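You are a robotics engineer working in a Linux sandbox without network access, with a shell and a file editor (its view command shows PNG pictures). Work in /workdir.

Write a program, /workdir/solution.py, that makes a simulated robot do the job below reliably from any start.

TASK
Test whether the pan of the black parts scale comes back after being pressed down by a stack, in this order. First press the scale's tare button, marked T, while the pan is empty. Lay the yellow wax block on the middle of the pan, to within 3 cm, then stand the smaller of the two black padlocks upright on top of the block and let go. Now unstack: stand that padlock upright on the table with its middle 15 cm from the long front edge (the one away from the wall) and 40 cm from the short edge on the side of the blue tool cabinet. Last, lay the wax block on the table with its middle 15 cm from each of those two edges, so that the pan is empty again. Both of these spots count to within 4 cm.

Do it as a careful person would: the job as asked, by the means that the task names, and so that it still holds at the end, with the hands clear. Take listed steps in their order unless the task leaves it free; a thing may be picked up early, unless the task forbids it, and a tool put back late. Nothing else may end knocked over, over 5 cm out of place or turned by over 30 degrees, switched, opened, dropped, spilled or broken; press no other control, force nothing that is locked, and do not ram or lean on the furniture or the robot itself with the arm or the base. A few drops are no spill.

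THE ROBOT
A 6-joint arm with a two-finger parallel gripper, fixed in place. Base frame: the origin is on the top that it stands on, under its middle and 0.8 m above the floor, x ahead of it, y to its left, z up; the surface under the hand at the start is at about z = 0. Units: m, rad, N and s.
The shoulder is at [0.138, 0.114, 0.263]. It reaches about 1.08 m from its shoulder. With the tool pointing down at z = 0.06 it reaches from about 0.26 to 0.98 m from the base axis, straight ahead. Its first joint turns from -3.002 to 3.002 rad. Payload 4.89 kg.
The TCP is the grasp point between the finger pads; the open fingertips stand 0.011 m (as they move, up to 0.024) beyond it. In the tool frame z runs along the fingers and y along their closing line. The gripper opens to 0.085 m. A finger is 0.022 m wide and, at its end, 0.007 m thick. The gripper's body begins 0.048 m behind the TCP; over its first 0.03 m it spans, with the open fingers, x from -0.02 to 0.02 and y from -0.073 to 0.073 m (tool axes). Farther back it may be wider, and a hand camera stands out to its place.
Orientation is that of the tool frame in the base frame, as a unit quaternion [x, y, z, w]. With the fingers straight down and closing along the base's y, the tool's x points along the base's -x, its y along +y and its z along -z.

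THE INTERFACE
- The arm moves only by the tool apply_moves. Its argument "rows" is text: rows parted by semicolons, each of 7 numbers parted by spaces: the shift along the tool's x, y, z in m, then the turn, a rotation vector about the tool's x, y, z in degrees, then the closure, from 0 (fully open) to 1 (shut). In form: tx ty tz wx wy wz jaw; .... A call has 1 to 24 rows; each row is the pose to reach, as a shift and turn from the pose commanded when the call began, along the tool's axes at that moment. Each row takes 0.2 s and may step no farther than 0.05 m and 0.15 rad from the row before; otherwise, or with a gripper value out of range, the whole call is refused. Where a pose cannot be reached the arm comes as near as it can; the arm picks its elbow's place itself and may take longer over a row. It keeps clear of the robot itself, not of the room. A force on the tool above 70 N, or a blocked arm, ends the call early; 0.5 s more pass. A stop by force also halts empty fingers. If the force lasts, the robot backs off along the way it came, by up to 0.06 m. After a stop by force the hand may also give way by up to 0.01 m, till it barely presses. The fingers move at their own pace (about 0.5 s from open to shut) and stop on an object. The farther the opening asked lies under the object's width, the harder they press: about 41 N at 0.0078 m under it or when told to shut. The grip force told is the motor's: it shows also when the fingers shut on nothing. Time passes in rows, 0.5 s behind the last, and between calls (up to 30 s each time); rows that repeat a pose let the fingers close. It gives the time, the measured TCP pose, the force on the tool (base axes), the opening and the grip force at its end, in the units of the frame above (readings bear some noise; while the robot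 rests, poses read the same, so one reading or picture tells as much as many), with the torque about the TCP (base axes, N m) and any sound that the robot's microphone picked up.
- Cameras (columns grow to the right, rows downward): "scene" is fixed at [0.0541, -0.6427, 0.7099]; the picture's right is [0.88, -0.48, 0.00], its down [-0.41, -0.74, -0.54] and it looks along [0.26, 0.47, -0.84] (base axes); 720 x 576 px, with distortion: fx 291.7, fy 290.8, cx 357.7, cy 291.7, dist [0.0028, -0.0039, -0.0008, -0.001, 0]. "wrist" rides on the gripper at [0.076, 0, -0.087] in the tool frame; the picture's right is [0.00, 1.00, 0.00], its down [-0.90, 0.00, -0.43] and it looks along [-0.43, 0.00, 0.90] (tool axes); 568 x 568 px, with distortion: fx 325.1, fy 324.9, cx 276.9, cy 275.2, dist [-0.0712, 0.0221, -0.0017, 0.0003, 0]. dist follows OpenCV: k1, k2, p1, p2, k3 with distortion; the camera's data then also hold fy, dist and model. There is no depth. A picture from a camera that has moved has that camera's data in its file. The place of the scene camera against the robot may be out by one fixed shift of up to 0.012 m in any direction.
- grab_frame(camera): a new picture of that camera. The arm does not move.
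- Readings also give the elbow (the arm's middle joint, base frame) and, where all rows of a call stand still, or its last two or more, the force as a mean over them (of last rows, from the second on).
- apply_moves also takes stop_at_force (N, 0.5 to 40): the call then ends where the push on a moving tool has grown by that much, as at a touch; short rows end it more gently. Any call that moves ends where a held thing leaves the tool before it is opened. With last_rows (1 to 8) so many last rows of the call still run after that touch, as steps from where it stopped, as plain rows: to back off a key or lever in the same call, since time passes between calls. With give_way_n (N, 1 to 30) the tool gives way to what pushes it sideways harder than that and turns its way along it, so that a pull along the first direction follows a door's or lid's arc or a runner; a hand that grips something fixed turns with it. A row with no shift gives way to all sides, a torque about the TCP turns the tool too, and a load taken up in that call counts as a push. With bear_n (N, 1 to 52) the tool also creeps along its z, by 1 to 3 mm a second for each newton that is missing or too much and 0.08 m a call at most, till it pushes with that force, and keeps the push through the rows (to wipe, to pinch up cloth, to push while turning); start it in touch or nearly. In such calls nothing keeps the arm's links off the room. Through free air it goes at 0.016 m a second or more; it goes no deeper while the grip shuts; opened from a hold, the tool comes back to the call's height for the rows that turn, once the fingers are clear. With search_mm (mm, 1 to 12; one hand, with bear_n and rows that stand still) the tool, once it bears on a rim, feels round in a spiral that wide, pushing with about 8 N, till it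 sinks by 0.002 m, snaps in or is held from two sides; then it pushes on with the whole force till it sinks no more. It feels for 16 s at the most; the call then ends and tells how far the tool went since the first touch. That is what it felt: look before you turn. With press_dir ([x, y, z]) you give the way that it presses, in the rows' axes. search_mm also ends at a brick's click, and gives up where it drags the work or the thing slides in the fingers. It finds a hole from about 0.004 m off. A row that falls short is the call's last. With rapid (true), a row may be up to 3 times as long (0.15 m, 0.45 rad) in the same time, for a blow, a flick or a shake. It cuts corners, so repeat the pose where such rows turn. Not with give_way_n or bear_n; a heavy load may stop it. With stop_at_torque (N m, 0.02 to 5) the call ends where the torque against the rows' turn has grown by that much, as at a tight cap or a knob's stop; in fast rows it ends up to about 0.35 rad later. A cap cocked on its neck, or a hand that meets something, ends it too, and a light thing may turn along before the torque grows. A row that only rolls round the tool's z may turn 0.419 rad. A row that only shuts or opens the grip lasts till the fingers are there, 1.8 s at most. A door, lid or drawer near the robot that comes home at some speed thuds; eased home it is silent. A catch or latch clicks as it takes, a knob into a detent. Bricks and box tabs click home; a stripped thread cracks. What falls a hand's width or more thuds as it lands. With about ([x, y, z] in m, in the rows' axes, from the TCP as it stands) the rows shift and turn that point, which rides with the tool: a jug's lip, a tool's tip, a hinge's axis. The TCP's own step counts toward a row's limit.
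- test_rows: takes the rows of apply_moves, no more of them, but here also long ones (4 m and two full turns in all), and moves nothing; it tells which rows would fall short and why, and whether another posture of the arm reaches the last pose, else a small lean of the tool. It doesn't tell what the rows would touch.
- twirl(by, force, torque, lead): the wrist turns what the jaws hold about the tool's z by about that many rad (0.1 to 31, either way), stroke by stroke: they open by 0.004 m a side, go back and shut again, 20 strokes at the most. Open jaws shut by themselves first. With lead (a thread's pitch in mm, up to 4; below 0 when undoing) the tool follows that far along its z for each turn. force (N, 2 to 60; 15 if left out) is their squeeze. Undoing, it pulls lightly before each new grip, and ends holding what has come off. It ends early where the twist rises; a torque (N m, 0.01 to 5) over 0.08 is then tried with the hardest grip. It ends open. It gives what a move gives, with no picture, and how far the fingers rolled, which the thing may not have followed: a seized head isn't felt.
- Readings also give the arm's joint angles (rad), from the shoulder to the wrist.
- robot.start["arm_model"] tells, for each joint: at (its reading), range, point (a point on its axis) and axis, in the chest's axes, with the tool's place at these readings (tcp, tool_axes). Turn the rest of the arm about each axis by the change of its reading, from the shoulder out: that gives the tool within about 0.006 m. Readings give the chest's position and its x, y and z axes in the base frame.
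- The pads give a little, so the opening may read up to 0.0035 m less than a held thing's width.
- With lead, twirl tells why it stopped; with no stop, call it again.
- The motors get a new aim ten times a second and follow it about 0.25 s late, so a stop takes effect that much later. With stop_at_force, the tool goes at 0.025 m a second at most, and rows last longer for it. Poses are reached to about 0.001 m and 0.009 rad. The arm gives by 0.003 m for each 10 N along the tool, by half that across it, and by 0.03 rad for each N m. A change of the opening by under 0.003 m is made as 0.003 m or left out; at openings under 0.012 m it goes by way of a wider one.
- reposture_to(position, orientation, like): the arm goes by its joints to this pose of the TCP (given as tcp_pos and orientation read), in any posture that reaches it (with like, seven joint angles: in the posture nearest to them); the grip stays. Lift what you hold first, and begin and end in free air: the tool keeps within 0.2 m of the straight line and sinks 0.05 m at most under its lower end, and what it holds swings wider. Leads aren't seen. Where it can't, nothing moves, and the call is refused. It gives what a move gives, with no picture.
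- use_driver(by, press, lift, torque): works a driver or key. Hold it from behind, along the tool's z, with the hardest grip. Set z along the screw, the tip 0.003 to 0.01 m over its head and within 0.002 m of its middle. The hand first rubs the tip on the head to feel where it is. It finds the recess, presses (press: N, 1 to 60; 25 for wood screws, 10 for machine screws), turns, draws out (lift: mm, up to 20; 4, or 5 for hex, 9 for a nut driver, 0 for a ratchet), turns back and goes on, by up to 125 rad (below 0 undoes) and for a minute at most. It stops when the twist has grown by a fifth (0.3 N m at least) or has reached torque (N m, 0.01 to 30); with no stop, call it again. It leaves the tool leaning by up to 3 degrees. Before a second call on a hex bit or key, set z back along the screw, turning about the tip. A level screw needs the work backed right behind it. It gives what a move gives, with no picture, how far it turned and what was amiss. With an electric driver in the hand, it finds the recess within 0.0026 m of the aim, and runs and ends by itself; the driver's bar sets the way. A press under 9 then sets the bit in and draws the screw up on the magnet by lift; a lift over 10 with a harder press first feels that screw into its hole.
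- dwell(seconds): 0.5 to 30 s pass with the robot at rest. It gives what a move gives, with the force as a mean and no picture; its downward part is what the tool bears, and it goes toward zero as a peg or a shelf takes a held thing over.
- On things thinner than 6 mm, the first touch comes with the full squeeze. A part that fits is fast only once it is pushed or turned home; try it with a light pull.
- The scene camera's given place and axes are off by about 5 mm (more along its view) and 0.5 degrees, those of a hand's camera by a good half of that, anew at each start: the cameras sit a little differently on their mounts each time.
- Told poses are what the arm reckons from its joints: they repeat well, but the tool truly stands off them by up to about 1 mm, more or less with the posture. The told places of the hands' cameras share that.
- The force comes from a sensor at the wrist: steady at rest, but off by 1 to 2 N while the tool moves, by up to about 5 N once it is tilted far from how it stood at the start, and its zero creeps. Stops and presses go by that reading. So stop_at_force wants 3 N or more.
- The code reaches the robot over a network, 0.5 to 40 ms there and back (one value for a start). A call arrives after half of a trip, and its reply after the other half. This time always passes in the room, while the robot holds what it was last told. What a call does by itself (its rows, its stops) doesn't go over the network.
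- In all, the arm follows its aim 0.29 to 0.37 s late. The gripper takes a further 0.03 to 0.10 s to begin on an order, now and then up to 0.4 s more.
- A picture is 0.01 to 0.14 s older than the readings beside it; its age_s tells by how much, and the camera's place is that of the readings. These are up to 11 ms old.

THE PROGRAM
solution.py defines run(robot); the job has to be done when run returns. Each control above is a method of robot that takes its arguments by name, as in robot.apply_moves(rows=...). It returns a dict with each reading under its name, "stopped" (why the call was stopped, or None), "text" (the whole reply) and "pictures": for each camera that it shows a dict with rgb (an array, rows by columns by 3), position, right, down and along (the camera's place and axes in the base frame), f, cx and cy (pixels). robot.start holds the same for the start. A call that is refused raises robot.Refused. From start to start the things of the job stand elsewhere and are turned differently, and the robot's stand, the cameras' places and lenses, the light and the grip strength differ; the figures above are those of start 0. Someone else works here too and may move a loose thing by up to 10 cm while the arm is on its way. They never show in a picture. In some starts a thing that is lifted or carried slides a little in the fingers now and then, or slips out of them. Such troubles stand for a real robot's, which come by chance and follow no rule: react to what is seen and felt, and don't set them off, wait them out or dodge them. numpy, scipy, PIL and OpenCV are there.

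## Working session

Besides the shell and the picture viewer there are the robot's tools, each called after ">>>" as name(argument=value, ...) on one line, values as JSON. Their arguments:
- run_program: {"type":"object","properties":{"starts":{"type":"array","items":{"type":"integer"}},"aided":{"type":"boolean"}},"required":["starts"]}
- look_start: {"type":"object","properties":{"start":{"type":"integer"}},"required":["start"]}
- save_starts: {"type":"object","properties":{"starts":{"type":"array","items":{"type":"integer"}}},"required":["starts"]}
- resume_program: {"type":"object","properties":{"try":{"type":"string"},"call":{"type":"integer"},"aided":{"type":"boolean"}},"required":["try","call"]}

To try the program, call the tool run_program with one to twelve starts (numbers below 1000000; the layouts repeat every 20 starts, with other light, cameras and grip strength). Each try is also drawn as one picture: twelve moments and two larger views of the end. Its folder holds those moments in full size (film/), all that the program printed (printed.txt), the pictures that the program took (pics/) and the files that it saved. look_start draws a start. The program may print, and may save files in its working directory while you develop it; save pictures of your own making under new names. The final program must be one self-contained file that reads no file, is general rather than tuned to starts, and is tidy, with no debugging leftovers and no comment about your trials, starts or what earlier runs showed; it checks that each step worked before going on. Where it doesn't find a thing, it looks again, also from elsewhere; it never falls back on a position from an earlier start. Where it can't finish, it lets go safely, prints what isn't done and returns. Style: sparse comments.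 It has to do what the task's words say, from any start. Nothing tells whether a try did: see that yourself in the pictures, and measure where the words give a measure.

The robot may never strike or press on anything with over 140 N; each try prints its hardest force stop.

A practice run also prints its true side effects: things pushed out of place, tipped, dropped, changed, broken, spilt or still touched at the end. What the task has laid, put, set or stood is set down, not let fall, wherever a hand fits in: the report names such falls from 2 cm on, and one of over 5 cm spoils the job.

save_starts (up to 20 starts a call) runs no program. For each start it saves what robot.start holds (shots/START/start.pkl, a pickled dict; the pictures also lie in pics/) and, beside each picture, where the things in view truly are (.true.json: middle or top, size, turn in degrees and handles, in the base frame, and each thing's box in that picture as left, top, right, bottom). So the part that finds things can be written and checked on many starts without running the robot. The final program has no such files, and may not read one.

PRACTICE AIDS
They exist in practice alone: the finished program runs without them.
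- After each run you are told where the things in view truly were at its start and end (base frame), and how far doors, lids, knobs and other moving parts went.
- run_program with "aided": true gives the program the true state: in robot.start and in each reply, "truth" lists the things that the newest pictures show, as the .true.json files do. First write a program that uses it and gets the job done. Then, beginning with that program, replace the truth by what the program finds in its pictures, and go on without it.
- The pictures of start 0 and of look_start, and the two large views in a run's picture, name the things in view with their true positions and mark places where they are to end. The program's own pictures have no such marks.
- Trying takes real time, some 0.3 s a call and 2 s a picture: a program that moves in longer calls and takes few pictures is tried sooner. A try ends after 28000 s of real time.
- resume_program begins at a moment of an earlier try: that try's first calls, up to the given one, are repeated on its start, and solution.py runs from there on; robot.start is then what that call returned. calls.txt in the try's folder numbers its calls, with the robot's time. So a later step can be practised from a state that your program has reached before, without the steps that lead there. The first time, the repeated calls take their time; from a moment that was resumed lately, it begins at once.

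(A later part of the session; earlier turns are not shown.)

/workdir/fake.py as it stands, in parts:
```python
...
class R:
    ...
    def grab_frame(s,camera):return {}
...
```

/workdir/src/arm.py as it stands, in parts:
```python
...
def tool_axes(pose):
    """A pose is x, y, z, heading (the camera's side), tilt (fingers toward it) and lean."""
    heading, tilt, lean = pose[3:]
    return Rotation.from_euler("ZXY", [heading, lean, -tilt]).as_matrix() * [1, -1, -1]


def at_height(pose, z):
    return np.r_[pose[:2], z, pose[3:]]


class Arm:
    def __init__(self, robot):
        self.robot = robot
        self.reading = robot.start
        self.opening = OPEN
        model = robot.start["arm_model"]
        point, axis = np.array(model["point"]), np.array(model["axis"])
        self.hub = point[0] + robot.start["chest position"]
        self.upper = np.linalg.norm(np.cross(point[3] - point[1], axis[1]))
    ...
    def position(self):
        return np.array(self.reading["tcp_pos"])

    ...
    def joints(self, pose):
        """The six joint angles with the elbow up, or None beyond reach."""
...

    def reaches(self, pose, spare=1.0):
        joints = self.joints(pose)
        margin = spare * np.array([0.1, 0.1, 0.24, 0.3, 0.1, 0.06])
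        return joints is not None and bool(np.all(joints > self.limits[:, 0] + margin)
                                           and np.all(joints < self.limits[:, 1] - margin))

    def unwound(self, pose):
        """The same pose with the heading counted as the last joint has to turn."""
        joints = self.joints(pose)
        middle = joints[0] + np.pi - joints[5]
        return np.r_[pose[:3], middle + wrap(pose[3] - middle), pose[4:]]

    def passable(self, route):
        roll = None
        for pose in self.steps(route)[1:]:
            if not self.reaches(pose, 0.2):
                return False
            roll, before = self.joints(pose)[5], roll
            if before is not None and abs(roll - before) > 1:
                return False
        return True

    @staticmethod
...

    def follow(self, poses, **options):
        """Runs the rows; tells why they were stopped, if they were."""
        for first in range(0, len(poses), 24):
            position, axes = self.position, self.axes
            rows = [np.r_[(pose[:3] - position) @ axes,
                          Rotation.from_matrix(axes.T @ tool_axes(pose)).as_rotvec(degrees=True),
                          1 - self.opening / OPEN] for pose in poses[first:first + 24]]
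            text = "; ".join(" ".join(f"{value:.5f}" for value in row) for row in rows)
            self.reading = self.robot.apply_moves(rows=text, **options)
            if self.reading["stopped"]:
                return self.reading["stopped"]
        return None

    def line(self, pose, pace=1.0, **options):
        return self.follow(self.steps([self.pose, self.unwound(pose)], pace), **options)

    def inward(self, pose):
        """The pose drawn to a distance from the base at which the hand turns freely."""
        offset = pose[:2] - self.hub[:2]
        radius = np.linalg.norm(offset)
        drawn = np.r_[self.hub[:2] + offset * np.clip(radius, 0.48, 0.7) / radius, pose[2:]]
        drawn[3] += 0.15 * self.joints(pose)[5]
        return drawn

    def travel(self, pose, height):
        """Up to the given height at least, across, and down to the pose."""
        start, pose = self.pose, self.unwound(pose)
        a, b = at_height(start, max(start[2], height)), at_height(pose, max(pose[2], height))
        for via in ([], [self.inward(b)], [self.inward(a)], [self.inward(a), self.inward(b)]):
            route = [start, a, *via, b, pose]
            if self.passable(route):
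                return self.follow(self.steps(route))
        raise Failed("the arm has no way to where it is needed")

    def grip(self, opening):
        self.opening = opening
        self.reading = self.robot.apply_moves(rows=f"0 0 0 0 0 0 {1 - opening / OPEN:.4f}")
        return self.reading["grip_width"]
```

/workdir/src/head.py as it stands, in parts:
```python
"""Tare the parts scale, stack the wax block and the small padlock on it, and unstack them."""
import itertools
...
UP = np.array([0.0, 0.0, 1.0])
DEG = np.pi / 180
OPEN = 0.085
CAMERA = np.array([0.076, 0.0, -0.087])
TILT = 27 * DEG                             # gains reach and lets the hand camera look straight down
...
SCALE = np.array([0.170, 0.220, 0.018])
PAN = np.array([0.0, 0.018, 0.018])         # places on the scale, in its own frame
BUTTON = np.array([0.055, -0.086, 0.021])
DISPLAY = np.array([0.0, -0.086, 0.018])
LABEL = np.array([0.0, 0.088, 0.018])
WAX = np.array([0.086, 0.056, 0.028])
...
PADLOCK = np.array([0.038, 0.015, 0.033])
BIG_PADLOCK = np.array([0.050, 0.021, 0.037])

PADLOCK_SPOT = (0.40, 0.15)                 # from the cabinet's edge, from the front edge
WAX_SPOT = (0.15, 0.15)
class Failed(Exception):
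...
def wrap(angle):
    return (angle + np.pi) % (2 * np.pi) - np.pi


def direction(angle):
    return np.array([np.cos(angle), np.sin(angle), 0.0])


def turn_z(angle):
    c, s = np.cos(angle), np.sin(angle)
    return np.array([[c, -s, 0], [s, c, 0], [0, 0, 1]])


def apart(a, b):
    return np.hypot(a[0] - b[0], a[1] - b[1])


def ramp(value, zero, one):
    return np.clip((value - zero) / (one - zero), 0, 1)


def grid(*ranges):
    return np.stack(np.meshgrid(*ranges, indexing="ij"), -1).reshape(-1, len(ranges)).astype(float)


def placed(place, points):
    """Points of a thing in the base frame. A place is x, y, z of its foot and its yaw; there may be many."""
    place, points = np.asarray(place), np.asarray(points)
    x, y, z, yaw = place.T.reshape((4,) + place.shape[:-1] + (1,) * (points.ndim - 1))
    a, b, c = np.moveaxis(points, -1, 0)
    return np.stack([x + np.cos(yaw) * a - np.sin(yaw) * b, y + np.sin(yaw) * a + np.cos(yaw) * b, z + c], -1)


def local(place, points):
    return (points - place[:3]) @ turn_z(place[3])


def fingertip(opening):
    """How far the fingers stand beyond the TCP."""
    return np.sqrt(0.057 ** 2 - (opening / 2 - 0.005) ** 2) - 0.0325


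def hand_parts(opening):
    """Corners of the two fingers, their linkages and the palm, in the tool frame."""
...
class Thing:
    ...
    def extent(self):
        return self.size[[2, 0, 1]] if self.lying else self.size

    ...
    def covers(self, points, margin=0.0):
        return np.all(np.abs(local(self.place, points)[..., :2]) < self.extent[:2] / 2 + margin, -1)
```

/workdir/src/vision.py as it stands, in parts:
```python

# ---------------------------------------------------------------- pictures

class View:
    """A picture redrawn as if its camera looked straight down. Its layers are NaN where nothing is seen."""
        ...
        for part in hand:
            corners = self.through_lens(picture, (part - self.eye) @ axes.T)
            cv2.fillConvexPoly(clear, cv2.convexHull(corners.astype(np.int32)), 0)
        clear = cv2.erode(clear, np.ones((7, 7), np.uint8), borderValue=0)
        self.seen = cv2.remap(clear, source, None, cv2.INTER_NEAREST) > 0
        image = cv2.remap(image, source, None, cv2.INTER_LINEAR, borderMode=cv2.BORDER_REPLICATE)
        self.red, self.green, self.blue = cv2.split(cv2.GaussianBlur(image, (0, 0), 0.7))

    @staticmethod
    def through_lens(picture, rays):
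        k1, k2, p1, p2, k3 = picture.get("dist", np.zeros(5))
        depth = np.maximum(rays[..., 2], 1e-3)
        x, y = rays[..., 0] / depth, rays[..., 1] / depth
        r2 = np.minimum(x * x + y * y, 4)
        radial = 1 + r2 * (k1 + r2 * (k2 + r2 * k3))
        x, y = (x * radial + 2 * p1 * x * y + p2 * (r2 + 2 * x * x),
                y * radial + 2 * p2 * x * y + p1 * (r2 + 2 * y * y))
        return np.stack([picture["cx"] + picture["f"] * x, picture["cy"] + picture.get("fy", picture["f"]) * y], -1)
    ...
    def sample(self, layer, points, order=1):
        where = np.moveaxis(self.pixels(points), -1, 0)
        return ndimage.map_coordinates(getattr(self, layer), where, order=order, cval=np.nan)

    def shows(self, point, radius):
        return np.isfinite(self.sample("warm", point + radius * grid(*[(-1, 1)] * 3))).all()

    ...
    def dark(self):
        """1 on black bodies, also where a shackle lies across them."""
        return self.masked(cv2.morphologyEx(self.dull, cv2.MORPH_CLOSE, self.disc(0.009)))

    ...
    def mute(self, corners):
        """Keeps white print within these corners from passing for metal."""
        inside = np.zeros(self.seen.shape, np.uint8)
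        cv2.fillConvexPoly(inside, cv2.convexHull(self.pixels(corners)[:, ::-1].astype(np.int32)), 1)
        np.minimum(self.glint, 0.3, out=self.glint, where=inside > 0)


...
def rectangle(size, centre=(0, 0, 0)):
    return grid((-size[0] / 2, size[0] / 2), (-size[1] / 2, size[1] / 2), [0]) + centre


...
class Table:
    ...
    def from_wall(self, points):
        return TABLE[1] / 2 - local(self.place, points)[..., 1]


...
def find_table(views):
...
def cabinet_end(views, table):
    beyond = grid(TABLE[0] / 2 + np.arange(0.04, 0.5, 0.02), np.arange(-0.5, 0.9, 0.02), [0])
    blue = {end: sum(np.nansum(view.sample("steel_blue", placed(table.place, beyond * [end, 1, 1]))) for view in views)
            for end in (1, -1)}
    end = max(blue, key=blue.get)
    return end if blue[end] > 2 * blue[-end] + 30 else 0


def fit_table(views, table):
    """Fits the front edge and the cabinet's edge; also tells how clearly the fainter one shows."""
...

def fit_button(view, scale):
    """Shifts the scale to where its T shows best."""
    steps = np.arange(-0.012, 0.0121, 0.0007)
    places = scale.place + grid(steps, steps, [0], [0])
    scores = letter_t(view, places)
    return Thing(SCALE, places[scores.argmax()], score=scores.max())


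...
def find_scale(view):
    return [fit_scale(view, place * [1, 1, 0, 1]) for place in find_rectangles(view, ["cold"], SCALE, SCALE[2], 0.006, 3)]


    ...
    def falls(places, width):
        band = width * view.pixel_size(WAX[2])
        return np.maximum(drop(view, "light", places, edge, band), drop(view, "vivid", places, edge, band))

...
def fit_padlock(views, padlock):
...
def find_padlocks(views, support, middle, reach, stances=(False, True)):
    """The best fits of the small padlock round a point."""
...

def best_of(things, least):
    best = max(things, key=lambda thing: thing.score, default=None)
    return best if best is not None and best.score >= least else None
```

View /workdir/v/b.png

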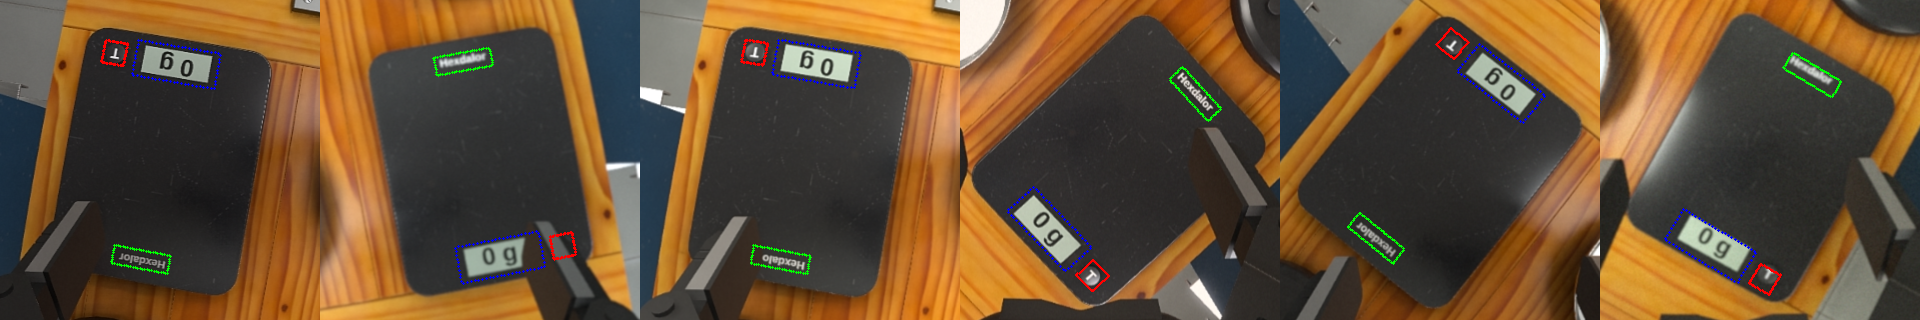

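```bash
cd /workdir && sed -i 's/self.disc(0.009)/self.disc(0.013)/' src/vision.py && sed -i 's/LABEL = np.array(\[0.0, 0.088/LABEL = np.array([0.0, 0.089/' src/head.py && python - <<'E'
s=open('src/arm.py').read()
a=s.index("    @staticmethod\n    def steps");b=s.index("    def follow")
s=s[:a]+s[b:]
s=s.replace('''class Arm:''','''def eased(path, pace=1.0):
    """One pose for each row along a path, starting and ending gently."""
    change = np.diff(path, axis=0)
    rows = np.maximum(np.linalg.norm(change[:, :3], axis=1) / 0.04, np.abs(change[:, 3:]).sum(1) / 0.13) / pace
    run = np.r_[0, np.cumsum(rows)]
    if run[-1] < 0.005:
        return []
    count = np.arange(np.ceil(run[-1] + 1.5))
    speed = np.minimum(np.minimum(count, count[::-1]) + 0.7, 2.0)
    marks = np.cumsum(speed) / speed.sum() * run[-1]
    return list(np.column_stack([np.interp(marks, run, values) for values in np.transpose(path)]))


def legs(route):
    return [pose for leg in zip(route, route[1:]) for pose in eased(leg)]


class Arm:''')
s=s.replace('''    def passable(self, route):
        roll = None
        for pose in self.steps(route)[1:]:
            if not self.reaches(pose, 0.2):
                return False
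            roll, before = self.joints(pose)[5], roll
            if before is not None and abs(roll - before) > 1:
                return False
        return True
''','''    def passable(self, poses):
        return (all(self.reaches(pose, 0.2) for pose in poses)
                and bool(np.all(np.abs(np.diff([self.joints(pose)[5] for pose in poses])) < 1)))
''')
s=s.replace("self.follow(self.steps([self.pose, self.unwound(pose)], pace), **options)","self.follow(eased([self.pose, self.unwound(pose)], pace), **options)")
s=s.replace('''            route = [start, a, *via, b, pose]
            if self.passable(route):
                return self.follow(self.steps(route))
        raise Failed("the arm has no way to where it is needed")
''','''            poses = legs([start, a, *via, b, pose])
            if self.passable(poses):
                if self.follow(poses):
                    raise Failed("the arm was stopped on its way")
                return
        raise Failed("the arm has no way to where it is needed")
''')
s=s.replace('''    def inward(self''','''    def vertical(self, z, pace=1.0, **options):
        return self.follow(eased([self.pose, at_height(self.pose, z)], pace), **options)

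    def inward(self''')
s=s.replace('''    def reaches(self''','''    def wrist(self, pose):
        """The middles of the three housings between the forearm and the hand."""
        z = tool_axes(pose)[:, 2]
        across = direction(self.joints(pose)[0] + np.pi / 2)
        neck = np.cross(z, across)
        last = pose[:3] - self.hand * z
        middle = last - self.neck * neck / np.linalg.norm(neck)
        return np.array([last, middle, middle - self.side * across])

    def reaches(self''')
s=s.replace("[0.1, 0.1, 0.24, 0.3, 0.1, 0.06]","[0.1, 0.1, 0.24, 0.3, 0.1, 0.06]")
open('src/arm.py','w').write(s)
E
cat > src/job.py <<'E'


# ---------------------------------------------------------------- room to move

class Clutter:
    """Heights of what stands on the table: the space through which no picture shows bare wood."""
    CELL = 0.005

    def __init__(self, table, views):
        self.table = table
        xs, ys = (np.arange(-half, half, self.CELL) for half in TABLE / 2)
        self.points = placed(table.place, grid(xs, ys, [0])).reshape(len(xs), len(ys), 3)
        self.inset = table.inset(self.points)
        self.fixed = np.zeros(self.inset.shape)
        solid = self.inset > 0.02
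        for z in np.arange(0.003, 0.12, 0.003):
            for view in views:
                solid[solid.copy()] = ~(view.sample("bare", self.points[solid] + z * UP, 0) > 0.5)
            self.fixed[solid] = z
        self.heights = self.fixed

    def level(self, thing, height, margin):
        self.fixed[thing.covers(self.points, margin)] = height

    def occupy(self, things):
        self.heights = self.fixed.copy()
        for thing in things:
            self.heights[thing.covers(self.points, 0.004)] = thing.top + SHACKLE * (thing.size is PADLOCK)

    def below(self, points):
        cells = (local(self.table.place, points)[..., :2] + TABLE / 2) / self.CELL
        return ndimage.map_coordinates(self.heights, np.moveaxis(cells, -1, 0), order=1)

    def distance(self, height):
        """How far each cell is from anything that is higher."""
        return ndimage.distance_transform_edt(self.heights <= height) * self.CELL

    def route(self, start, end, hazard):
        """A smooth way that keeps to bare wood and away from the edges, in case the load falls."""
        cost = (1 + hazard + 3 * np.exp(-self.distance(0) / 0.03) + 15 * np.exp(-self.distance(0.026) / 0.04)
                + 30 * np.exp(-self.inset / 0.04))[::3, ::3]
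        points = self.points[::3, ::3].reshape(-1, 3)
        index = np.arange(cost.size).reshape(cost.shape)
        pairs = [(index[1:], index[:-1]), (index[:, 1:], index[:, :-1]),
                 (index[1:, 1:], index[:-1, :-1]), (index[1:, :-1], index[:-1, 1:])]
        a, b = (np.concatenate([pair[side].ravel() for pair in pairs]) for side in (0, 1))
        weights = np.linalg.norm(points[a] - points[b], axis=1) * (cost.flat[a] + cost.flat[b])
        first, last = (np.linalg.norm(points[:, :2] - point[:2], axis=1).argmin() for point in (start, end))
        _, onward = dijkstra(sparse.csr_matrix((weights, (a, b)), (cost.size,) * 2), False, last, True)
        cells = [first]
        while cells[-1] != last:
            cells.append(onward[cells[-1]])
        way = ndimage.gaussian_filter1d(points[[first] * 2 + cells + [last] * 2, :2], 2.5, 0, mode="nearest")
        return way + np.linspace(start[:2] - way[0], end[:2] - way[-1], len(way))


def hand_points(opening):
    """Points on the fingers, their linkages, the camera and the housings, in the tool frame."""
    half, tip = opening / 2, fingertip(opening)
    points = np.r_[grid([-0.011, 0, 0.011], half + np.array([0, 0.008]), [tip]),
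                   grid([-0.011, 0.011], half + np.array([0, 0.014]), [tip - 0.013, tip - 0.027]),
                   grid([-0.019, 0.019], half + np.array([0, 0.016, 0.032]), [tip - 0.041]),
                   grid([-0.02, 0.02], [0, 0.035, 0.073], [-0.05, -0.075]),
                   grid([-0.056, -0.038, 0.062, 0.08, 0.099], [0, 0.017], [-0.083, -0.1, -0.125]),
                   grid([-0.042, 0.042], [0, 0.03], [-0.11, -0.14, -0.17, -0.2])]
    return np.r_[points, points * [1, -1, 1]]


@dataclass
class Grasp:
    thing: Thing
    pose: np.ndarray
    width: float
    quarter: int                            # the hand's heading against the thing's yaw, in right angles

    @property
    def opening(self):
        return min(self.width + 0.025, OPEN)

    @property
    def rights(self):
        """Whether a quarter turn of the hand stands the thing up."""
        return self.thing.lying and self.quarter == 2 and self.pose[4] > STEEP - DEG

    @property
    def held(self):
        """The thing's centre in the tool frame."""
        return (self.thing.centre - self.pose[:3]) @ tool_axes(self.pose)

    def release(self, spot, heading):
        """The pose that rests the thing on a spot."""
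        pose = np.r_[spot, heading, self.pose[4] - np.pi / 2 * self.rights, 0]
        height = self.thing.size[2] if self.rights else self.thing.extent[2]
        pose[:3] += height / 2 * UP - tool_axes(pose) @ self.held
        return pose


def grasp_of(thing, quarter, gap, tilt, lean=0.0, skew=0.0):
    """The pads' ends meet the middle of the thing, their lowest corner a gap above its foot."""
    width, middle = thing.extent[1 - quarter % 2], thing.place[:3]
    if thing.lying and quarter % 2:
        width, middle = width + SHACKLE, placed(thing.place, [SHACKLE / 2, 0, 0])
    pose = np.r_[middle, thing.place[3] + quarter * np.pi / 2 + skew, tilt, lean]
    axes, tip = tool_axes(pose), fingertip(width)
    pose[:2] -= axes[:2, 2] * (tip - 0.011)
    pose[2] += gap + np.abs(axes[2]) @ [0.011, width / 2 + 0.02, tip]
    return Grasp(thing, pose, width, quarter)


def grasps(thing):
    """Ways to take a thing, each with its awkwardness, the handiest first."""
    if thing.size is WAX:
        quarters, gaps, leans = {0: 0, 2: 0}, {0.006: 0, 0.013: 8}, (0, 4, 8, 12)
    elif thing.lying:
        quarters, gaps, leans = {0: 0, 1: 30, 2: 0, 3: 30}, {0.002: 0}, (0, 3)
    else:
        quarters, gaps, leans = {0: 0, 1: 35, 2: 0, 3: 35}, {0.008: 0, 0.014: 6}, (0, 4, 8)
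    tilts = {tilt * DEG: abs(tilt - TILT / DEG) * 0.6 for tilt in (-30, -20, -10, 0, 15, 27, 33, 41, STEEP / DEG)}
    options = []
    for quarter, gap, tilt, lean, skew in itertools.product(quarters, gaps, tilts, leans, (0, 5, 10)):
        cost = quarters[quarter] + gaps[gap] + tilts[tilt] + 1.5 * lean + 0.8 * skew
        if thing.lying and not (quarter == 2 and tilt > STEEP - DEG):
            cost += 35
        options += [(cost, quarter, gap, tilt, a * DEG, b * DEG) for a in {lean, -lean} for b in {skew, -skew}]
    for cost, *option in sorted(options):
        yield cost, grasp_of(thing, *option)


# ---------------------------------------------------------------- the job

class Job:
    def __init__(self, robot):
        self.robot = robot
        self.arm = Arm(robot)
        self.table = self.clutter = self.scale = self.wax = self.padlock = self.grasp = None
        self.decoys, self.missed = [], []

    # looking

    def hand_view(self, picture):
        arm = self.arm
        view = View(picture, [arm.position + part @ arm.axes.T for part in hand_parts(arm.reading["grip_width"])])
        if self.scale:
            for size, centre in (((0.052, 0.018), LABEL), ((0.076, 0.034), DISPLAY), ((0.02, 0.02), BUTTON)):
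                view.mute(placed(self.scale.place, rectangle(size, centre)))
        return view

    def snap(self):
        return self.hand_view(self.robot.grab_frame(camera="wrist")["pictures"]["wrist"])

    def scene(self):
        return View(self.robot.grab_frame(camera="scene")["pictures"]["scene"], focal=110)

    def allowed(self, pose, spare=1.0):
        """Within reach, also at the height of travel, and clear of what stands along the wall."""
        return (self.arm.reaches(pose, spare) and self.arm.reaches(at_height(pose, max(pose[2], HIGH)), spare)
                and (self.table is None or self.table.from_wall(self.arm.wrist(pose)).min() > WALL_GAP))

    def look(self, eye, headings=HEADINGS):
        """A picture straight down from this place, or from as near to it as the arm comes."""
        arm, heading = self.arm, self.arm.pose[3]
        home = self.table.place[:3] if self.table else np.array([0.5, 0, 0])
        for share in np.linspace(0, 1, 21):
            poses = [np.r_[eye + share * (home - eye) * [1, 1, 0], turn, TILT, 0] for turn in headings]
            poses = [np.r_[pose[:3] - tool_axes(pose) @ CAMERA, pose[3:]] for pose in poses]
            poses = [arm.unwound(pose) for pose in poses if self.allowed(pose)]
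            if poses:
                arm.opening = OPEN
                arm.travel(min(poses, key=lambda pose: abs(pose[3] - heading)), HIGH)
                return self.snap()
            headings = HEADINGS
        raise Failed("the hand camera cannot get there")

    def lookouts(self, height):
        """Places from which the part of the table ahead of the robot is seen."""
        spots = placed(self.table.place, grid(np.linspace(-0.66, 0.66, 8), [-0.28, 0.04], [height]))
        offsets = spots[:, :2] - self.arm.hub[:2]
        radius = np.linalg.norm(offsets, axis=1)
        return list(spots[(radius > 0.28) & (radius < 1.1) & (offsets[:, 0] > 0.3 * radius)])

    def sweep(self, height):
        spots = self.lookouts(height)
        while spots:
            spots.sort(key=lambda spot: -apart(spot, self.arm.position))
            yield self.look(spots.pop())

    def support(self, points, wax=None):
        """The height on which a thing would rest at each point, or -1 off the table."""
        heights = np.where(self.table.inset(points) > 0, 0.0, -1.0)
        heights[self.scale.covers(points)] = SCALE[2]
        if wax:
            heights[wax.covers(points, -0.002)] = wax.top
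        return heights

    def locate(self, name, glimpse, inspect, leads):
        """Looks closely at each lead, then searches the table for more."""
        def further():
            for view in itertools.chain(self.sweep(0.3), self.sweep(0.38)):
                yield from likeliest(glimpse(view), 2)

        for lead in itertools.chain(leads, further()):
            thing = inspect(lead)
            if thing:
                return thing
        raise Failed(f"the {name} was not found")

    def inspect_scale(self, lead):
        scale = best_of(find_scale(self.look(lead.place[:3] + 0.3 * UP)), 0.5)
        if scale:
            view = self.look(placed(scale.place, BUTTON) + 0.17 * UP)
            return best_of([fit_button(view, scale.place + [0, 0, 0, turn]) for turn in (0, np.pi)], 0.15)
        return None

    def glimpse_wax(self, view):
        return find_wax(view, self.support)

    def inspect_wax(self, lead):
        for offset in ([0, 0, 0.28], [-0.06, 0.03, 0.34]):
            wax = best_of(self.glimpse_wax(self.look(lead.place[:3] + offset)), 0.65)
            if wax:
                return wax
        return None

    def small_padlocks(self, views, middle, reach, stances=(False, True)):
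        """Fits of the small padlock; whatever the bigger one fits better is left out from then on."""
        found = find_padlocks(views, lambda points: self.support(points, self.wax), middle, reach, stances)
        for padlock in likeliest(found, 3, 0.2):
            if padlock.place[2] == 0 and not padlock.lying:
                big = fit_padlock(views, Thing(BIG_PADLOCK, padlock.place))
                if big.score > max(0.8, *(other.score for other in found if apart(other.place, big.place) < 0.03)):
                    self.decoys.append(big)
        return [padlock for padlock in found if not any(big.covers(padlock.centre, 0.012) for big in self.decoys)]

    def glimpse_padlock(self, view, stances=(False, True)):
        return self.small_padlocks([view], view.eye, 0.2, stances)

    def inspect_padlock(self, lead):
        for _ in range(3):
            eye = lead.place[:3] + 0.235 * UP
            views = [self.look(eye)]
            heading = self.arm.pose[3]
            views += [self.look(eye + turn_z(heading) @ [-0.06, side, 0], [heading]) for side in (-0.06, 0.06)]
            padlock = best_of(self.small_padlocks(views, eye, 0.15), 0.45)
            if not padlock or apart(padlock.place, lead.place) < 0.05:
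                return padlock
            lead = padlock
        return None

    def find_wax(self, leads=None):
        self.wax = self.locate("wax block", self.glimpse_wax, self.inspect_wax, [self.wax] if leads is None else leads)
        return self.wax

    def find_padlock(self, leads=None):
        self.padlock = self.locate("small padlock", self.glimpse_padlock, self.inspect_padlock,
                                   [self.padlock] if leads is None else leads)
        return self.padlock

    def survey(self):
        pictures = self.robot.start["pictures"]
        scenes, views = [View(pictures["scene"], focal=110)], [self.hand_view(pictures["wrist"])]
        for side in (0, -0.25, 0.25):
            views.append(self.look(np.array([0.5, side, 0.36])))
            scenes.append(self.scene())
            self.table = find_table(scenes + views)
            if self.table:
                break
        else:
            raise Failed("the table was not found")
        visited = [views[-1].eye]
        while spots := [spot for spot in self.lookouts(0.36) if all(apart(spot, seen) > 0.1 for seen in visited)]:
            visited.append(min(spots, key=lambda spot: apart(spot, visited[-1]) + apart(spot, self.arm.hub)))
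            views.append(self.look(visited[-1]))
            self.table = find_table(scenes + views) or self.table
        self.table.end = cabinet_end(scenes + views, self.table)
        if not self.table.end:
            raise Failed("the blue tool cabinet was not found")
        for inset in (0.1, 0.25, None):
            self.table, clearness = fit_table(views, self.table)
            if clearness > 0.3:
                return views
            if inset:
                views.append(self.look(self.table.point(inset, inset) + 0.4 * UP))
        raise Failed("the table's edges were not found")

    def explore(self):
        views = self.survey()

        def leads(glimpse):
            return likeliest([thing for view in views for thing in glimpse(view)], 3)

        self.scale = self.locate("scale", find_scale, self.inspect_scale, leads(find_scale))
        self.wax = best_of(leads(self.glimpse_wax), 0.75) or self.find_wax([])
        padlocks = leads(lambda view: self.glimpse_padlock(view, [False]))
        self.padlock = best_of([lead for lead in padlocks if lead.place[2] == 0], 1.1) or self.find_padlock(padlocks)
        self.clutter = Clutter(self.table, views)
        self.clutter.level(self.scale, 0, 0.025)
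        self.clutter.level(self.scale, SCALE[2], 0.003)
        self.clutter.level(self.padlock, 0, 0.016)

    # handling

    def strain(self, pose, *openings, spare=1.0):
        """A cost for how deep the hand would reach into other things."""
        if not self.allowed(pose, spare):
            return np.inf
        return 3000 * max(self.depth(pose, np.vstack([hand_points(opening) for opening in openings])), 0)

    def depth(self, pose, points):
        housings = self.arm.wrist(pose)[:, None] + grid([-0.04, 0, 0.04], [-0.04, 0, 0.04], [-0.065])
        points = np.r_[pose[:3] + points @ tool_axes(pose).T, housings.reshape(-1, 3)]
        return (self.clutter.below(points) - points[:, 2]).max()

    def free_spot(self, thing):
        """A place nearby with bare wood all round, where the hand can turn freely."""
        points = self.clutter.points
        room = np.minimum(self.clutter.distance(0), self.clutter.inset - 0.02)
        radius, way, to_goal = (np.linalg.norm(points[..., :2] - point[:2], axis=-1)
                                for point in (self.arm.hub, thing.place, self.table.point(*PADLOCK_SPOT)))
        cost = way + 10 * np.maximum(0.09 - room, 0) + 10 * np.maximum(abs(radius - 0.58) - 0.12, 0) + (to_goal < 0.08)
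        return points.reshape(-1, 3)[cost.argmin()]

    def best_release(self, grasp, spot):
        heading = self.arm.unwound(grasp.pose)[3]

        def cost(pose):
            strain = self.strain(pose, grasp.opening, spare=1.4)
            if strain < np.inf and grasp.thing.lying and not grasp.rights:
                again = grasp_of(Thing(PADLOCK, np.r_[spot, pose[3] - grasp.quarter * np.pi / 2], True), 2, 0.002, STEEP)
                strain += self.strain(again.pose, again.opening, spare=2.0)
            if strain == np.inf:
                return strain
            return strain + abs(self.arm.unwound(pose)[3] - heading) + 3 * (not self.allowed(pose, 2.5))

        return min(((cost(pose), pose) for pose in (grasp.release(spot, turn) for turn in HEADINGS)),
                   key=lambda option: option[0])

    def plan(self, thing, spot):
        """The best pair of a grasp and a pose to let go in."""
        best, least = None, np.inf
        for cost, grasp in grasps(thing):
            if cost >= least:
                break
            cost += self.strain(grasp.pose, grasp.opening, grasp.width)
            cost += sum(25 for pose in self.missed
                        if apart(pose, grasp.pose) < 0.02 and abs(np.sin(pose[3] - grasp.pose[3])) < 0.3)
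            if cost < least:
                extra, release = self.best_release(grasp, spot)
                if cost + extra < least:
                    best, least = (grasp, release), cost + extra
        if best is None:
            raise Failed("the thing lies where the hand cannot take it")
        return best

    def approach(self, thing, spot):
        """Hovers over the thing until it is seen where the hand is aimed. None if it has gone."""
        for _ in range(5):
            grasp, release = self.plan(thing, spot)
            self.arm.travel(at_height(grasp.pose, grasp.pose[2] + 0.06),
                            HIGH if apart(grasp.pose, self.arm.pose) > 0.02
                            or abs(wrap(grasp.pose[3] - self.arm.pose[3])) > 0.3 else 0)
            view = self.snap()
            if not view.shows(thing.centre, 0.012):
                return grasp, release
            if thing.size is WAX:
                seen = best_of(self.glimpse_wax(view), 0.6)
            else:
                seen = best_of([fit_padlock([view], thing)], 0.3 * thing.score)
            if not seen:
                return None
            still = apart(seen.place, thing.place) < 0.004 and abs(np.sin(seen.place[3] - thing.place[3])) < 0.12
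            if still:
                return grasp, release
            thing.place = seen.place
        return None

    def holding(self):
        return self.grasp is not None and self.arm.reading["grip_width"] > self.arm.opening + 0.002

    def take(self, grasp):
        arm = self.arm
        arm.grip(grasp.opening)
        if arm.line(grasp.pose, stop_at_force=6):
            if arm.position[2] > grasp.pose[2] + 0.007:
                return False
            arm.vertical(arm.position[2] + 0.003)
        width = arm.grip(grasp.width - 0.009)
        if not -0.007 < width - grasp.width < 0.003:
            return False
        self.grasp = grasp
        return True

    def carry(self, release):
        """Low over the table to just above the release. False if the thing is lost."""
        arm, clutter, grasp = self.arm, self.clutter, self.grasp
        start, end = arm.pose, arm.unwound(release)
        radius, to_button = (np.linalg.norm(clutter.points[..., :2] - point[:2], axis=-1)
                             for point in (arm.hub, placed(self.scale.place, BUTTON)))
        farthest = max(apart(start, arm.hub), apart(end, arm.hub), 0.85)
        barred = (radius < 0.36) | (radius > farthest) | (self.table.from_wall(clutter.points) < WALL_GAP + 0.04)
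        way = clutter.route(start, end, 30 * barred + 20 * np.exp(-to_button / 0.03))
        turning = np.cumsum(ramp(np.linalg.norm(way - arm.hub[:2], axis=1), 0.85, 0.7) + 0.02)
        turning = ramp(turning, turning[0], turning[-1])
        path = [np.r_[point, start[2] + (end[2] - start[2]) * share, start[3] + (end[3] - start[3]) * share,
                      start[4], start[5] * (1 - share)] for point, share in zip(way, turning)]
        path = np.r_[path, np.linspace(path[-1], end, 8)]
        if arm.passable(path):
            load = grasp.held + grid(*[(-1, 0, 1)] * 3) * [0.04, 0.04, grasp.thing.size[2] / 2] @ tool_axes(grasp.pose)
            points = np.r_[hand_points(grasp.opening), load]
            heights = ndimage.maximum_filter1d([pose[2] + self.depth(pose, points) + 0.025 for pose in path], 7)
            path[:, 2] = ndimage.uniform_filter1d(np.maximum(heights, 0.075), 5)
            poses = legs([start, path[0]]) + eased(path, 0.75)
        else:
            poses = arm.way(at_height(end, HIGH), HIGH)
        stopped = arm.follow(poses + legs([poses[-1], at_height(end, end[2] + 0.016)]))
        return not stopped and self.holding()

    def set_down(self, z):
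        stopped = self.arm.vertical(z, 0.1, stop_at_force=4)
        return bool(stopped) and "left the tool" not in stopped and self.holding()

    def let_go(self, opening):
        self.arm.grip(opening)
        self.grasp = None
        self.arm.vertical(HIGH)

    def transfer(self, thing, spot):
        """True if the thing was brought to the spot and set down there."""
        self.clutter.occupy(other for other in (self.wax, self.padlock) if other is not thing)
        aim = self.approach(thing, self.free_spot(thing) if thing.lying else spot)
        if not aim:
            return False
        grasp, release = aim
        if not self.take(grasp):
            self.missed.append(grasp.pose)
            self.let_go(grasp.opening)
            return False
        done = self.carry(release) and self.set_down(release[2] - 0.015)
        centre = self.arm.position + self.arm.axes @ grasp.held
        thing.place = np.r_[centre[:2], spot[2] if done and not thing.lying else 0, thing.place[3]]
        self.let_go(grasp.opening)
        return done

    def put(self, find, spot, tolerance, set_down=False):
        for _ in range(14):
            thing = find()
            if set_down and not thing.lying and apart(thing.place, spot) < tolerance and abs(thing.place[2] - spot[2]) < 0.004:
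                return
            set_down = self.transfer(thing, spot)
        raise Failed("it would not come to rest in its place")

    def make_safe(self):
        if self.holding():
            self.set_down(0.015)
        self.let_go(self.grasp.opening if self.grasp else self.arm.opening)

    # the steps

    def tare(self):
        arm = self.arm
        if self.scale.covers(self.wax.centre, 0.02) or self.scale.covers(self.padlock.centre):
            raise Failed("the pan is not empty")
        button = placed(self.scale.place, BUTTON)
        poses = [np.r_[button, heading, 32 * DEG, 0] for heading in HEADINGS]
        poses = [np.r_[button - tool_axes(pose) @ [-0.011, 0, fingertip(0)], pose[3:]] for pose in poses]
        poses = [arm.unwound(pose) for pose in poses if self.allowed(pose, 1.2)]
        if not poses:
            raise Failed("the button is out of reach")
        aim = min(poses, key=lambda pose: abs(pose[3] - arm.pose[3]))
        arm.grip(0)
        for ahead, aside, force in ((0, 0, 12), (0, 0, 25), (5, 0, 25), (-5, 0, 25), (0, 6, 25), (0, -6, 25), (0, 0, 40)):
            pose = aim + np.r_[turn_z(aim[3]) @ [ahead, aside, 0] / 1000, 0, 0, 0]
            arm.travel(at_height(pose, pose[2] + 0.012), 0.08)
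            arm.vertical(pose[2] - 0.022, 0.08, stop_at_force=force)
            if "click" in str(arm.reading.get("heard")):
                arm.vertical(HIGH)
                return
            arm.vertical(pose[2] + 0.012)
        raise Failed("the button did not click")

    def stack(self):
        pan = placed(self.scale.place, PAN)
        for _ in range(3):
            self.put(self.find_wax, pan, 0.016)
            self.put(self.find_padlock, self.wax.place[:3] + WAX[2] * UP, 0.018)
            self.wax = best_of(self.glimpse_wax(self.snap()), 0.6) or self.find_wax()
            if apart(self.wax.place, pan) < 0.025:
                return
            self.put(self.find_padlock, self.free_spot(self.padlock), 0.04)
        raise Failed("the block did not stay on the middle of the pan")

    def unstack(self):
        for set_down in (False, True):
            self.put(self.find_padlock, self.table.point(*PADLOCK_SPOT), 0.02 + 0.008 * set_down, set_down)
            self.put(self.find_wax, self.table.point(*WAX_SPOT), 0.02 + 0.008 * set_down, set_down)


def run(robot):
    job = Job(robot)
    steps = [("find the things", job.explore), ("press the tare button", job.tare),
             ("stack the block and the padlock on the pan", job.stack), ("unstack them onto their spots", job.unstack)]
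    for index, (_, step) in enumerate(steps):
        try:
            step()
        except (Failed, robot.Refused) as trouble:
            print(f"Not done: {'; '.join(name for name, _ in steps[index:])}. Reason: {trouble}.")
            job.make_safe()
            return
    print("Done.")
E
python - <<'E'
s=open('/workdir/src/arm.py').read()
a=s.index("    def travel");b=s.index("    def grip")
s=s[:a]+'''    def way(self, pose, height):
        """Up to the given height at least, across, and down to the pose."""
        start, pose = self.pose, self.unwound(pose)
        a, b = at_height(start, max(start[2], height)), at_height(pose, max(pose[2], height))
        for via in ([], [b], [a], [a, b]):
            poses = legs([start, a, *map(self.inward, via), b, pose])
            if self.passable(poses):
                return poses
        raise Failed("the arm has no way to where it is needed")

    def travel(self, pose, height):
        if self.follow(self.way(pose, height)):
            raise Failed("the arm was stopped on its way")

'''+s[b:]
s=s.replace("drawn[3] += 0.15 * self.joints(pose)[5]","drawn[3] += 0.15 * (np.arctan2(offset[1], offset[0]) + np.pi - 0.2 - pose[3])")
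open('/workdir/src/arm.py','w').write(s)
s=open('/workdir/src/vision.py').read()
s=s.replace('''def fit_button(view, scale):''','''def fit_button(view, place):''').replace("places = scale.place + grid","places = place + grid")
a=s.index("def best_of")
s=s[:a]+'''def likeliest(things, count, least=0.4):
    """The best fits that are at different places."""
    kept = []
    for thing in sorted(things, key=lambda thing: -thing.score):
        if thing.score >= least and all(apart(thing.place, other.place) > 0.03 for other in kept):
            kept.append(thing)
    return kept[:count]


def best_of(things, least):
    return next(iter(likeliest(things, 1, least)), None)
'''
open('/workdir/src/vision.py','w').write(s)
h=open('/workdir/src/head.py').read()
h=h.replace("\nTABLE =","""STEEP = 52 * DEG                            # the tilt from which a quarter turn clears the table
HEADINGS = np.arange(0, 360, 5) * DEG
HIGH = 0.15                                 # the hand travels at this height
WALL_GAP = 0.27                             # the wrist keeps this far from the wall, where the lamp stands

TABLE =""",1).replace("BIG_PADLOCK =","SHACKLE = 0.022\nBIG_PADLOCK =")
open('/workdir/src/head.py','w').write(h)
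E
cat > src/trace.py <<'E'


import pickle, time, traceback
LOG = []; TR = []
def _t(t): return None if t is None else '%s%s %.2f' % (np.round(t.place * [1000, 1000, 1000, 1 / DEG]).astype(int), ' lying' * t.lying, t.score)
def _f(r):
    if isinstance(r, Thing): return _t(r)
    if isinstance(r, Grasp): return 'q%d %s' % (r.quarter, _f(r.pose))
    if isinstance(r, np.ndarray) and r.shape == (6,): return str(np.round(np.r_[r[:3] * 1000, r[3:] / DEG]).astype(int))
    if isinstance(r, np.ndarray): return str(np.round(r * 1000).astype(int))
    if isinstance(r, list) and r and isinstance(r[0], Thing): return ' | '.join(map(_t, sorted(r, key=lambda t: -t.score)[:3]))
    if isinstance(r, tuple): return ' -> '.join(map(_f, r))
    return str(r)[:30]
def _wrap(name):
    f = getattr(Job, name)
    def g(self, *a, **k):
        r = f(self, *a, **k)
        TR.append('%3d p%d t%.0f %s: %s%s' % (len(LOG) - 1, sum(len(l[3]['cams']) for l in LOG) - 1, self.arm.reading.get('t', 0), name, _f(r), ' w=%.4f %s' % (self.arm.reading['grip_width'], str(self.arm.reading.get('stopped'))[-40:]) if name in ('take', 'carry', 'set_down') else ''))
        if name == 'explore':
            TR.append('corner %s wax %s padlock %s decoys %s' % (_f(self.table.point(0, 0)), _t(self.wax), _t(self.padlock), [_t(d) for d in self.decoys]))
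            pickle.dump(dict(table=self.table.place, fixed=self.clutter.fixed, scale=self.scale.place, wax=self.wax.place, padlock=self.padlock.place), open('world.pkl', 'wb'))
        return r
    setattr(Job, name, g)
for _n in 'explore inspect_scale inspect_wax inspect_padlock small_padlocks plan approach take carry set_down tare put'.split(): _wrap(_n)
class Spy:
    def __init__(s, robot):
        s.r = robot; s.start = robot.start; s.Refused = robot.Refused; s.note('start', {}, robot.start)
    def note(s, n, kw, r):
        d = {k: v for k, v in r.items() if k != 'pictures'}; d['cams'] = list(r.get('pictures', {}))
        LOG.append((n, '', kw, d)); return r
    def __getattr__(s, n):
        return lambda **kw: s.note(n, kw, getattr(s.r, n)(**kw))
_run = run
def run(robot):
    try: _run(Spy(robot))
    except Exception: print(traceback.format_exc()[-900:])
    finally:
        pickle.dump(LOG, open('log.pkl', 'wb')); open('trace.txt', 'w').write('\n'.join(TR) + '\n')
E
cat > build.sh <<'E'
cat src/head.py src/arm.py src/vision.py src/job.py "$@" > solution.py && python -c "import solution"
E
sh build.sh src/trace.py; python e8.py; cat fake.py
```

```text
(False, 0.0) 19 [96.6  0.  85.1] [120.8   0.  120.8] [137.   25.7 137. ]
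(False, 0.05) 8 [ 33.   39.3 -15.6] [144.2  48.5 100. ] [172.4  50.6 123. ]
(False, 0.02) 5 [54.3 37.1 14.8] [70.6 39.6 31.8] [87.  53.  44.6]
(True, 0.0) 2 [49.4 50.5 -1.6] [70.6 50.8 19.8] [91.7 51.1 41.2]
(True, 0.02) 5 [76.8 38.2 10.5] [80.9 67.2 11.7] [81.2 70.7 41.5]
(False, 0.03) 1 [  0.   48.9 -48.9] [  0.   48.9 -48.9] [  0.   48.9 -48.9]
[ 5.1  5.   0.5 20. ] [2.6 2.5 0.  3.9] 26 1.0810284614562988 0.6389743914094749
import pickle,json,numpy as np,sys
from scipy.spatial.transform import Rotation
import solution as S
class R:
    Refused=ValueError
    def __init__(s,i):
        s.start=pickle.load(open(f'shots/{i}/start.pkl','rb'));t=json.load(open(f'shots/{i}/pics/000_scene.true.json'))['things']
        pan=[o for o in t if o['name']=='parts scale pan'][0]['top']
        t.append({'name':'parts scale tare button','handles':[np.array(pan)+[-.035,-.112,.003]]})
        s.start['truth']=t;s.p=np.array(s.start['tcp_pos']);s.R=Rotation.from_quat(s.start['orientation']);s.n=0
    def grab_frame(s,camera):return {}
    def apply_moves(s,rows,**k):
        r=np.array([[float(x) for x in a.split()] for a in rows.split(';')]);a=np.vstack([np.zeros(7),r]);s.n+=len(r)
        assert np.linalg.norm(np.diff(a[:,:3],axis=0),axis=1).max()<.047
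        Q=Rotation.from_rotvec(a[:,3:6],degrees=True);assert (Q[:-1].inv()*Q[1:]).magnitude().max()<.14
        s.p=s.p+s.R.apply(r[-1,:3]);s.R=s.R*Q[-1]
        return dict(tcp_pos=s.p,orientation=s.R.as_quat(),stopped=None,grip_width=0)
for i in range(20):
    r=R(i);S.run(r);print(i,r.n,end='; ')
```

>>> run_program(starts=[0,12], aided=true)

```text
start 0: the program ran to its end; ended at 261 s after 147 calls; force stops 0; side effects: none; picture: runs/008_start0/film.png
truly, at the start (base frame, m): parts scale tare button middle [0.883, -0.41, 0.019], slid to -0.0 (shut 0.0, open 0.002); wax block middle [0.429, -0.507, 0.014], turned 43.0 degrees; parts scale pan top [0.918, -0.298, 0.018], turned -45.0 degrees; small padlock middle [0.373, 0.116, 0.017], turned -170.0 degrees; wooden table top top [0.371, 0.089, 0.0], turned -45.0 degrees; large lock nut middle [0.548, -0.237, 0.013], turned -45.0 degrees; big padlock shackle middle [0.563, -0.05, 0.052], slid to 0.0001 (shut 0.0, open 0.011); small lock nut middle [0.608, -0.297, 0.012], turned -45.0 degrees; washer middle [0.713, -0.172, 0.015], turned -45.0 degrees; big padlock middle [0.564, -0.051, 0.019], turned -37.0 degrees; nut middle [0.743, -0.193, 0.018], turned -45.0 degrees; steel parts dish middle [0.735, -0.169, 0.021], turned -45.0 degrees; bolt middle [0.747, -0.15, 0.023], turned -35.0 degrees; wing nut middle [0.668, -0.357, 0.018], turned -45.0 degrees; twenty-four millimetre spanner middle [0.397, -0.119, 0.005], turned 136.0 degrees; parts scale middle [0.905, -0.311, 0.009], turned -45.0 degrees
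truly, at the end (base frame, m): wax block middle [0.613, -0.568, 0.014], turned 45.0 degrees; parts scale pan top [0.918, -0.298, 0.018], turned -45.0 degrees; small padlock middle [0.438, -0.39, 0.017], turned -165.0 degrees; wooden table top top [0.371, 0.089, 0.0], turned -45.0 degrees; small padlock shackle middle [0.438, -0.389, 0.044], slid to 0.0001 (shut 0.0, open 0.008); wing nut middle [0.668, -0.357, 0.018], turned -45.0 degrees; small lock nut middle [0.608, -0.297, 0.012], turned -45.0 degrees; large lock nut middle [0.548, -0.237, 0.013], turned -45.0 degrees; parts scale middle [0.905, -0.311, 0.009], turned -45.0 degrees
truly, parts that move: parts scale tare button slides from 0 (shut) to 2 (open) mm: -0 at the start, -0 to 1.6 on the way, -0 at the end; big padlock shackle slides from 0 (shut) to 11 (open) mm: 0.1 at the start, 0.1 to 0.1 on the way, 0.1 at the end; small padlock shackle slides from 0 (shut) to 8 (open) mm: 0.1 at the start, 0.1 to 0.1 on the way, 0.1 at the end; blue padlock shackle slides from 0 (shut) to 9 (open) mm: 0.1 at the start, 0.1 to 0.1 on the way, 0.1 at the end; bench lamp switch slides from 0 (shut) to 2 (open) mm: -0 at the start, -0 to -0 on the way, -0 at the end; degreaser spray trigger turns from 0 (shut) to 20 (open) degrees: -0 at the start, -0 to -0 on the way, -0 at the end; small padlock cylinder turns from 0 (shut) to 75 (open) degrees: -0 at the start, -0 to -0 on the way, -0 at the end
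Done.

start 12: the program ran to its end; ended at 229 s after 120 calls; force stops 0; side effects: big padlock was pushed out of place; picture: runs/008_start12/film.png
truly, at the start (base frame, m): wax block middle [0.816, -0.532, 0.014], turned -125.0 degrees; parts scale pan top [0.989, -0.369, 0.018], turned -45.0 degrees; small padlock middle [0.444, 0.045, 0.017], turned -170.0 degrees; wooden table top top [0.442, 0.018, 0.0], turned -45.0 degrees; large lock nut middle [0.619, -0.307, 0.013], turned -45.0 degrees; twenty-four millimetre spanner middle [0.467, -0.19, 0.005], turned 136.0 degrees; big padlock shackle middle [0.634, -0.121, 0.052], slid to 0.0001 (shut 0.0, open 0.011); big padlock middle [0.635, -0.122, 0.019], turned -37.0 degrees; small lock nut middle [0.679, -0.367, 0.012], turned -45.0 degrees; washer middle [0.784, -0.243, 0.015], turned -45.0 degrees; steel parts dish middle [0.806, -0.24, 0.021], turned -45.0 degrees; bolt middle [0.818, -0.22, 0.023], turned -35.0 degrees; nut middle [0.813, -0.264, 0.018], turned -45.0 degrees; small padlock shackle middle [0.444, 0.045, 0.044], slid to 0.0001 (shut 0.0, open 0.008); twenty-two millimetre spanner middle [0.266, 0.0, 0.004], turned -43.0 degrees
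truly, at the end (base frame, m): wax block middle [0.684, -0.624, 0.014], turned -70.0 degrees; parts scale pan top [0.989, -0.369, 0.018], turned -45.0 degrees; small padlock middle [0.512, -0.45, 0.017], turned -145.0 degrees; wooden table top top [0.442, 0.018, 0.0], turned -45.0 degrees; wing nut middle [0.739, -0.428, 0.018], turned -45.0 degrees; parts scale middle [0.976, -0.381, 0.009], turned -45.0 degrees; big padlock shackle middle [0.712, -0.213, 0.052], slid to 0.0001 (shut 0.0, open 0.011); steel parts dish middle [0.807, -0.241, 0.021], turned -44.0 degrees; big padlock middle [0.713, -0.213, 0.019], turned 4.0 degrees; bolt middle [0.818, -0.221, 0.023], turned -34.0 degrees
truly, parts that move: big padlock shackle slides from 0 (shut) to 11 (open) mm: 0.1 at the start, 0.1 to 0.1 on the way, 0.1 at the end; small padlock shackle slides from 0 (shut) to 8 (open) mm: 0.1 at the start, 0.1 to 0.1 on the way, 0.1 at the end; blue padlock shackle slides from 0 (shut) to 9 (open) mm: 0.1 at the start, 0.1 to 0.1 on the way, 0.1 at the end; hasp turns from 0 (shut) to 175 (open) degrees: 0 at the start, 0 to 0 on the way, 0 at the end; green padlock shackle slides from 0 (shut) to 8 (open) mm: 0.1 at the start, 0.1 to 0.1 on the way, 0.1 at the end; parts scale tare button slides from 0 (shut) to 2 (open) mm: -0 at the start, -0 to 0.9 on the way, -0 at the end; bench lamp switch slides from 0 (shut) to 2 (open) mm: -0 at the start, -0 to -0 on the way, -0 at the end
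Done.
```

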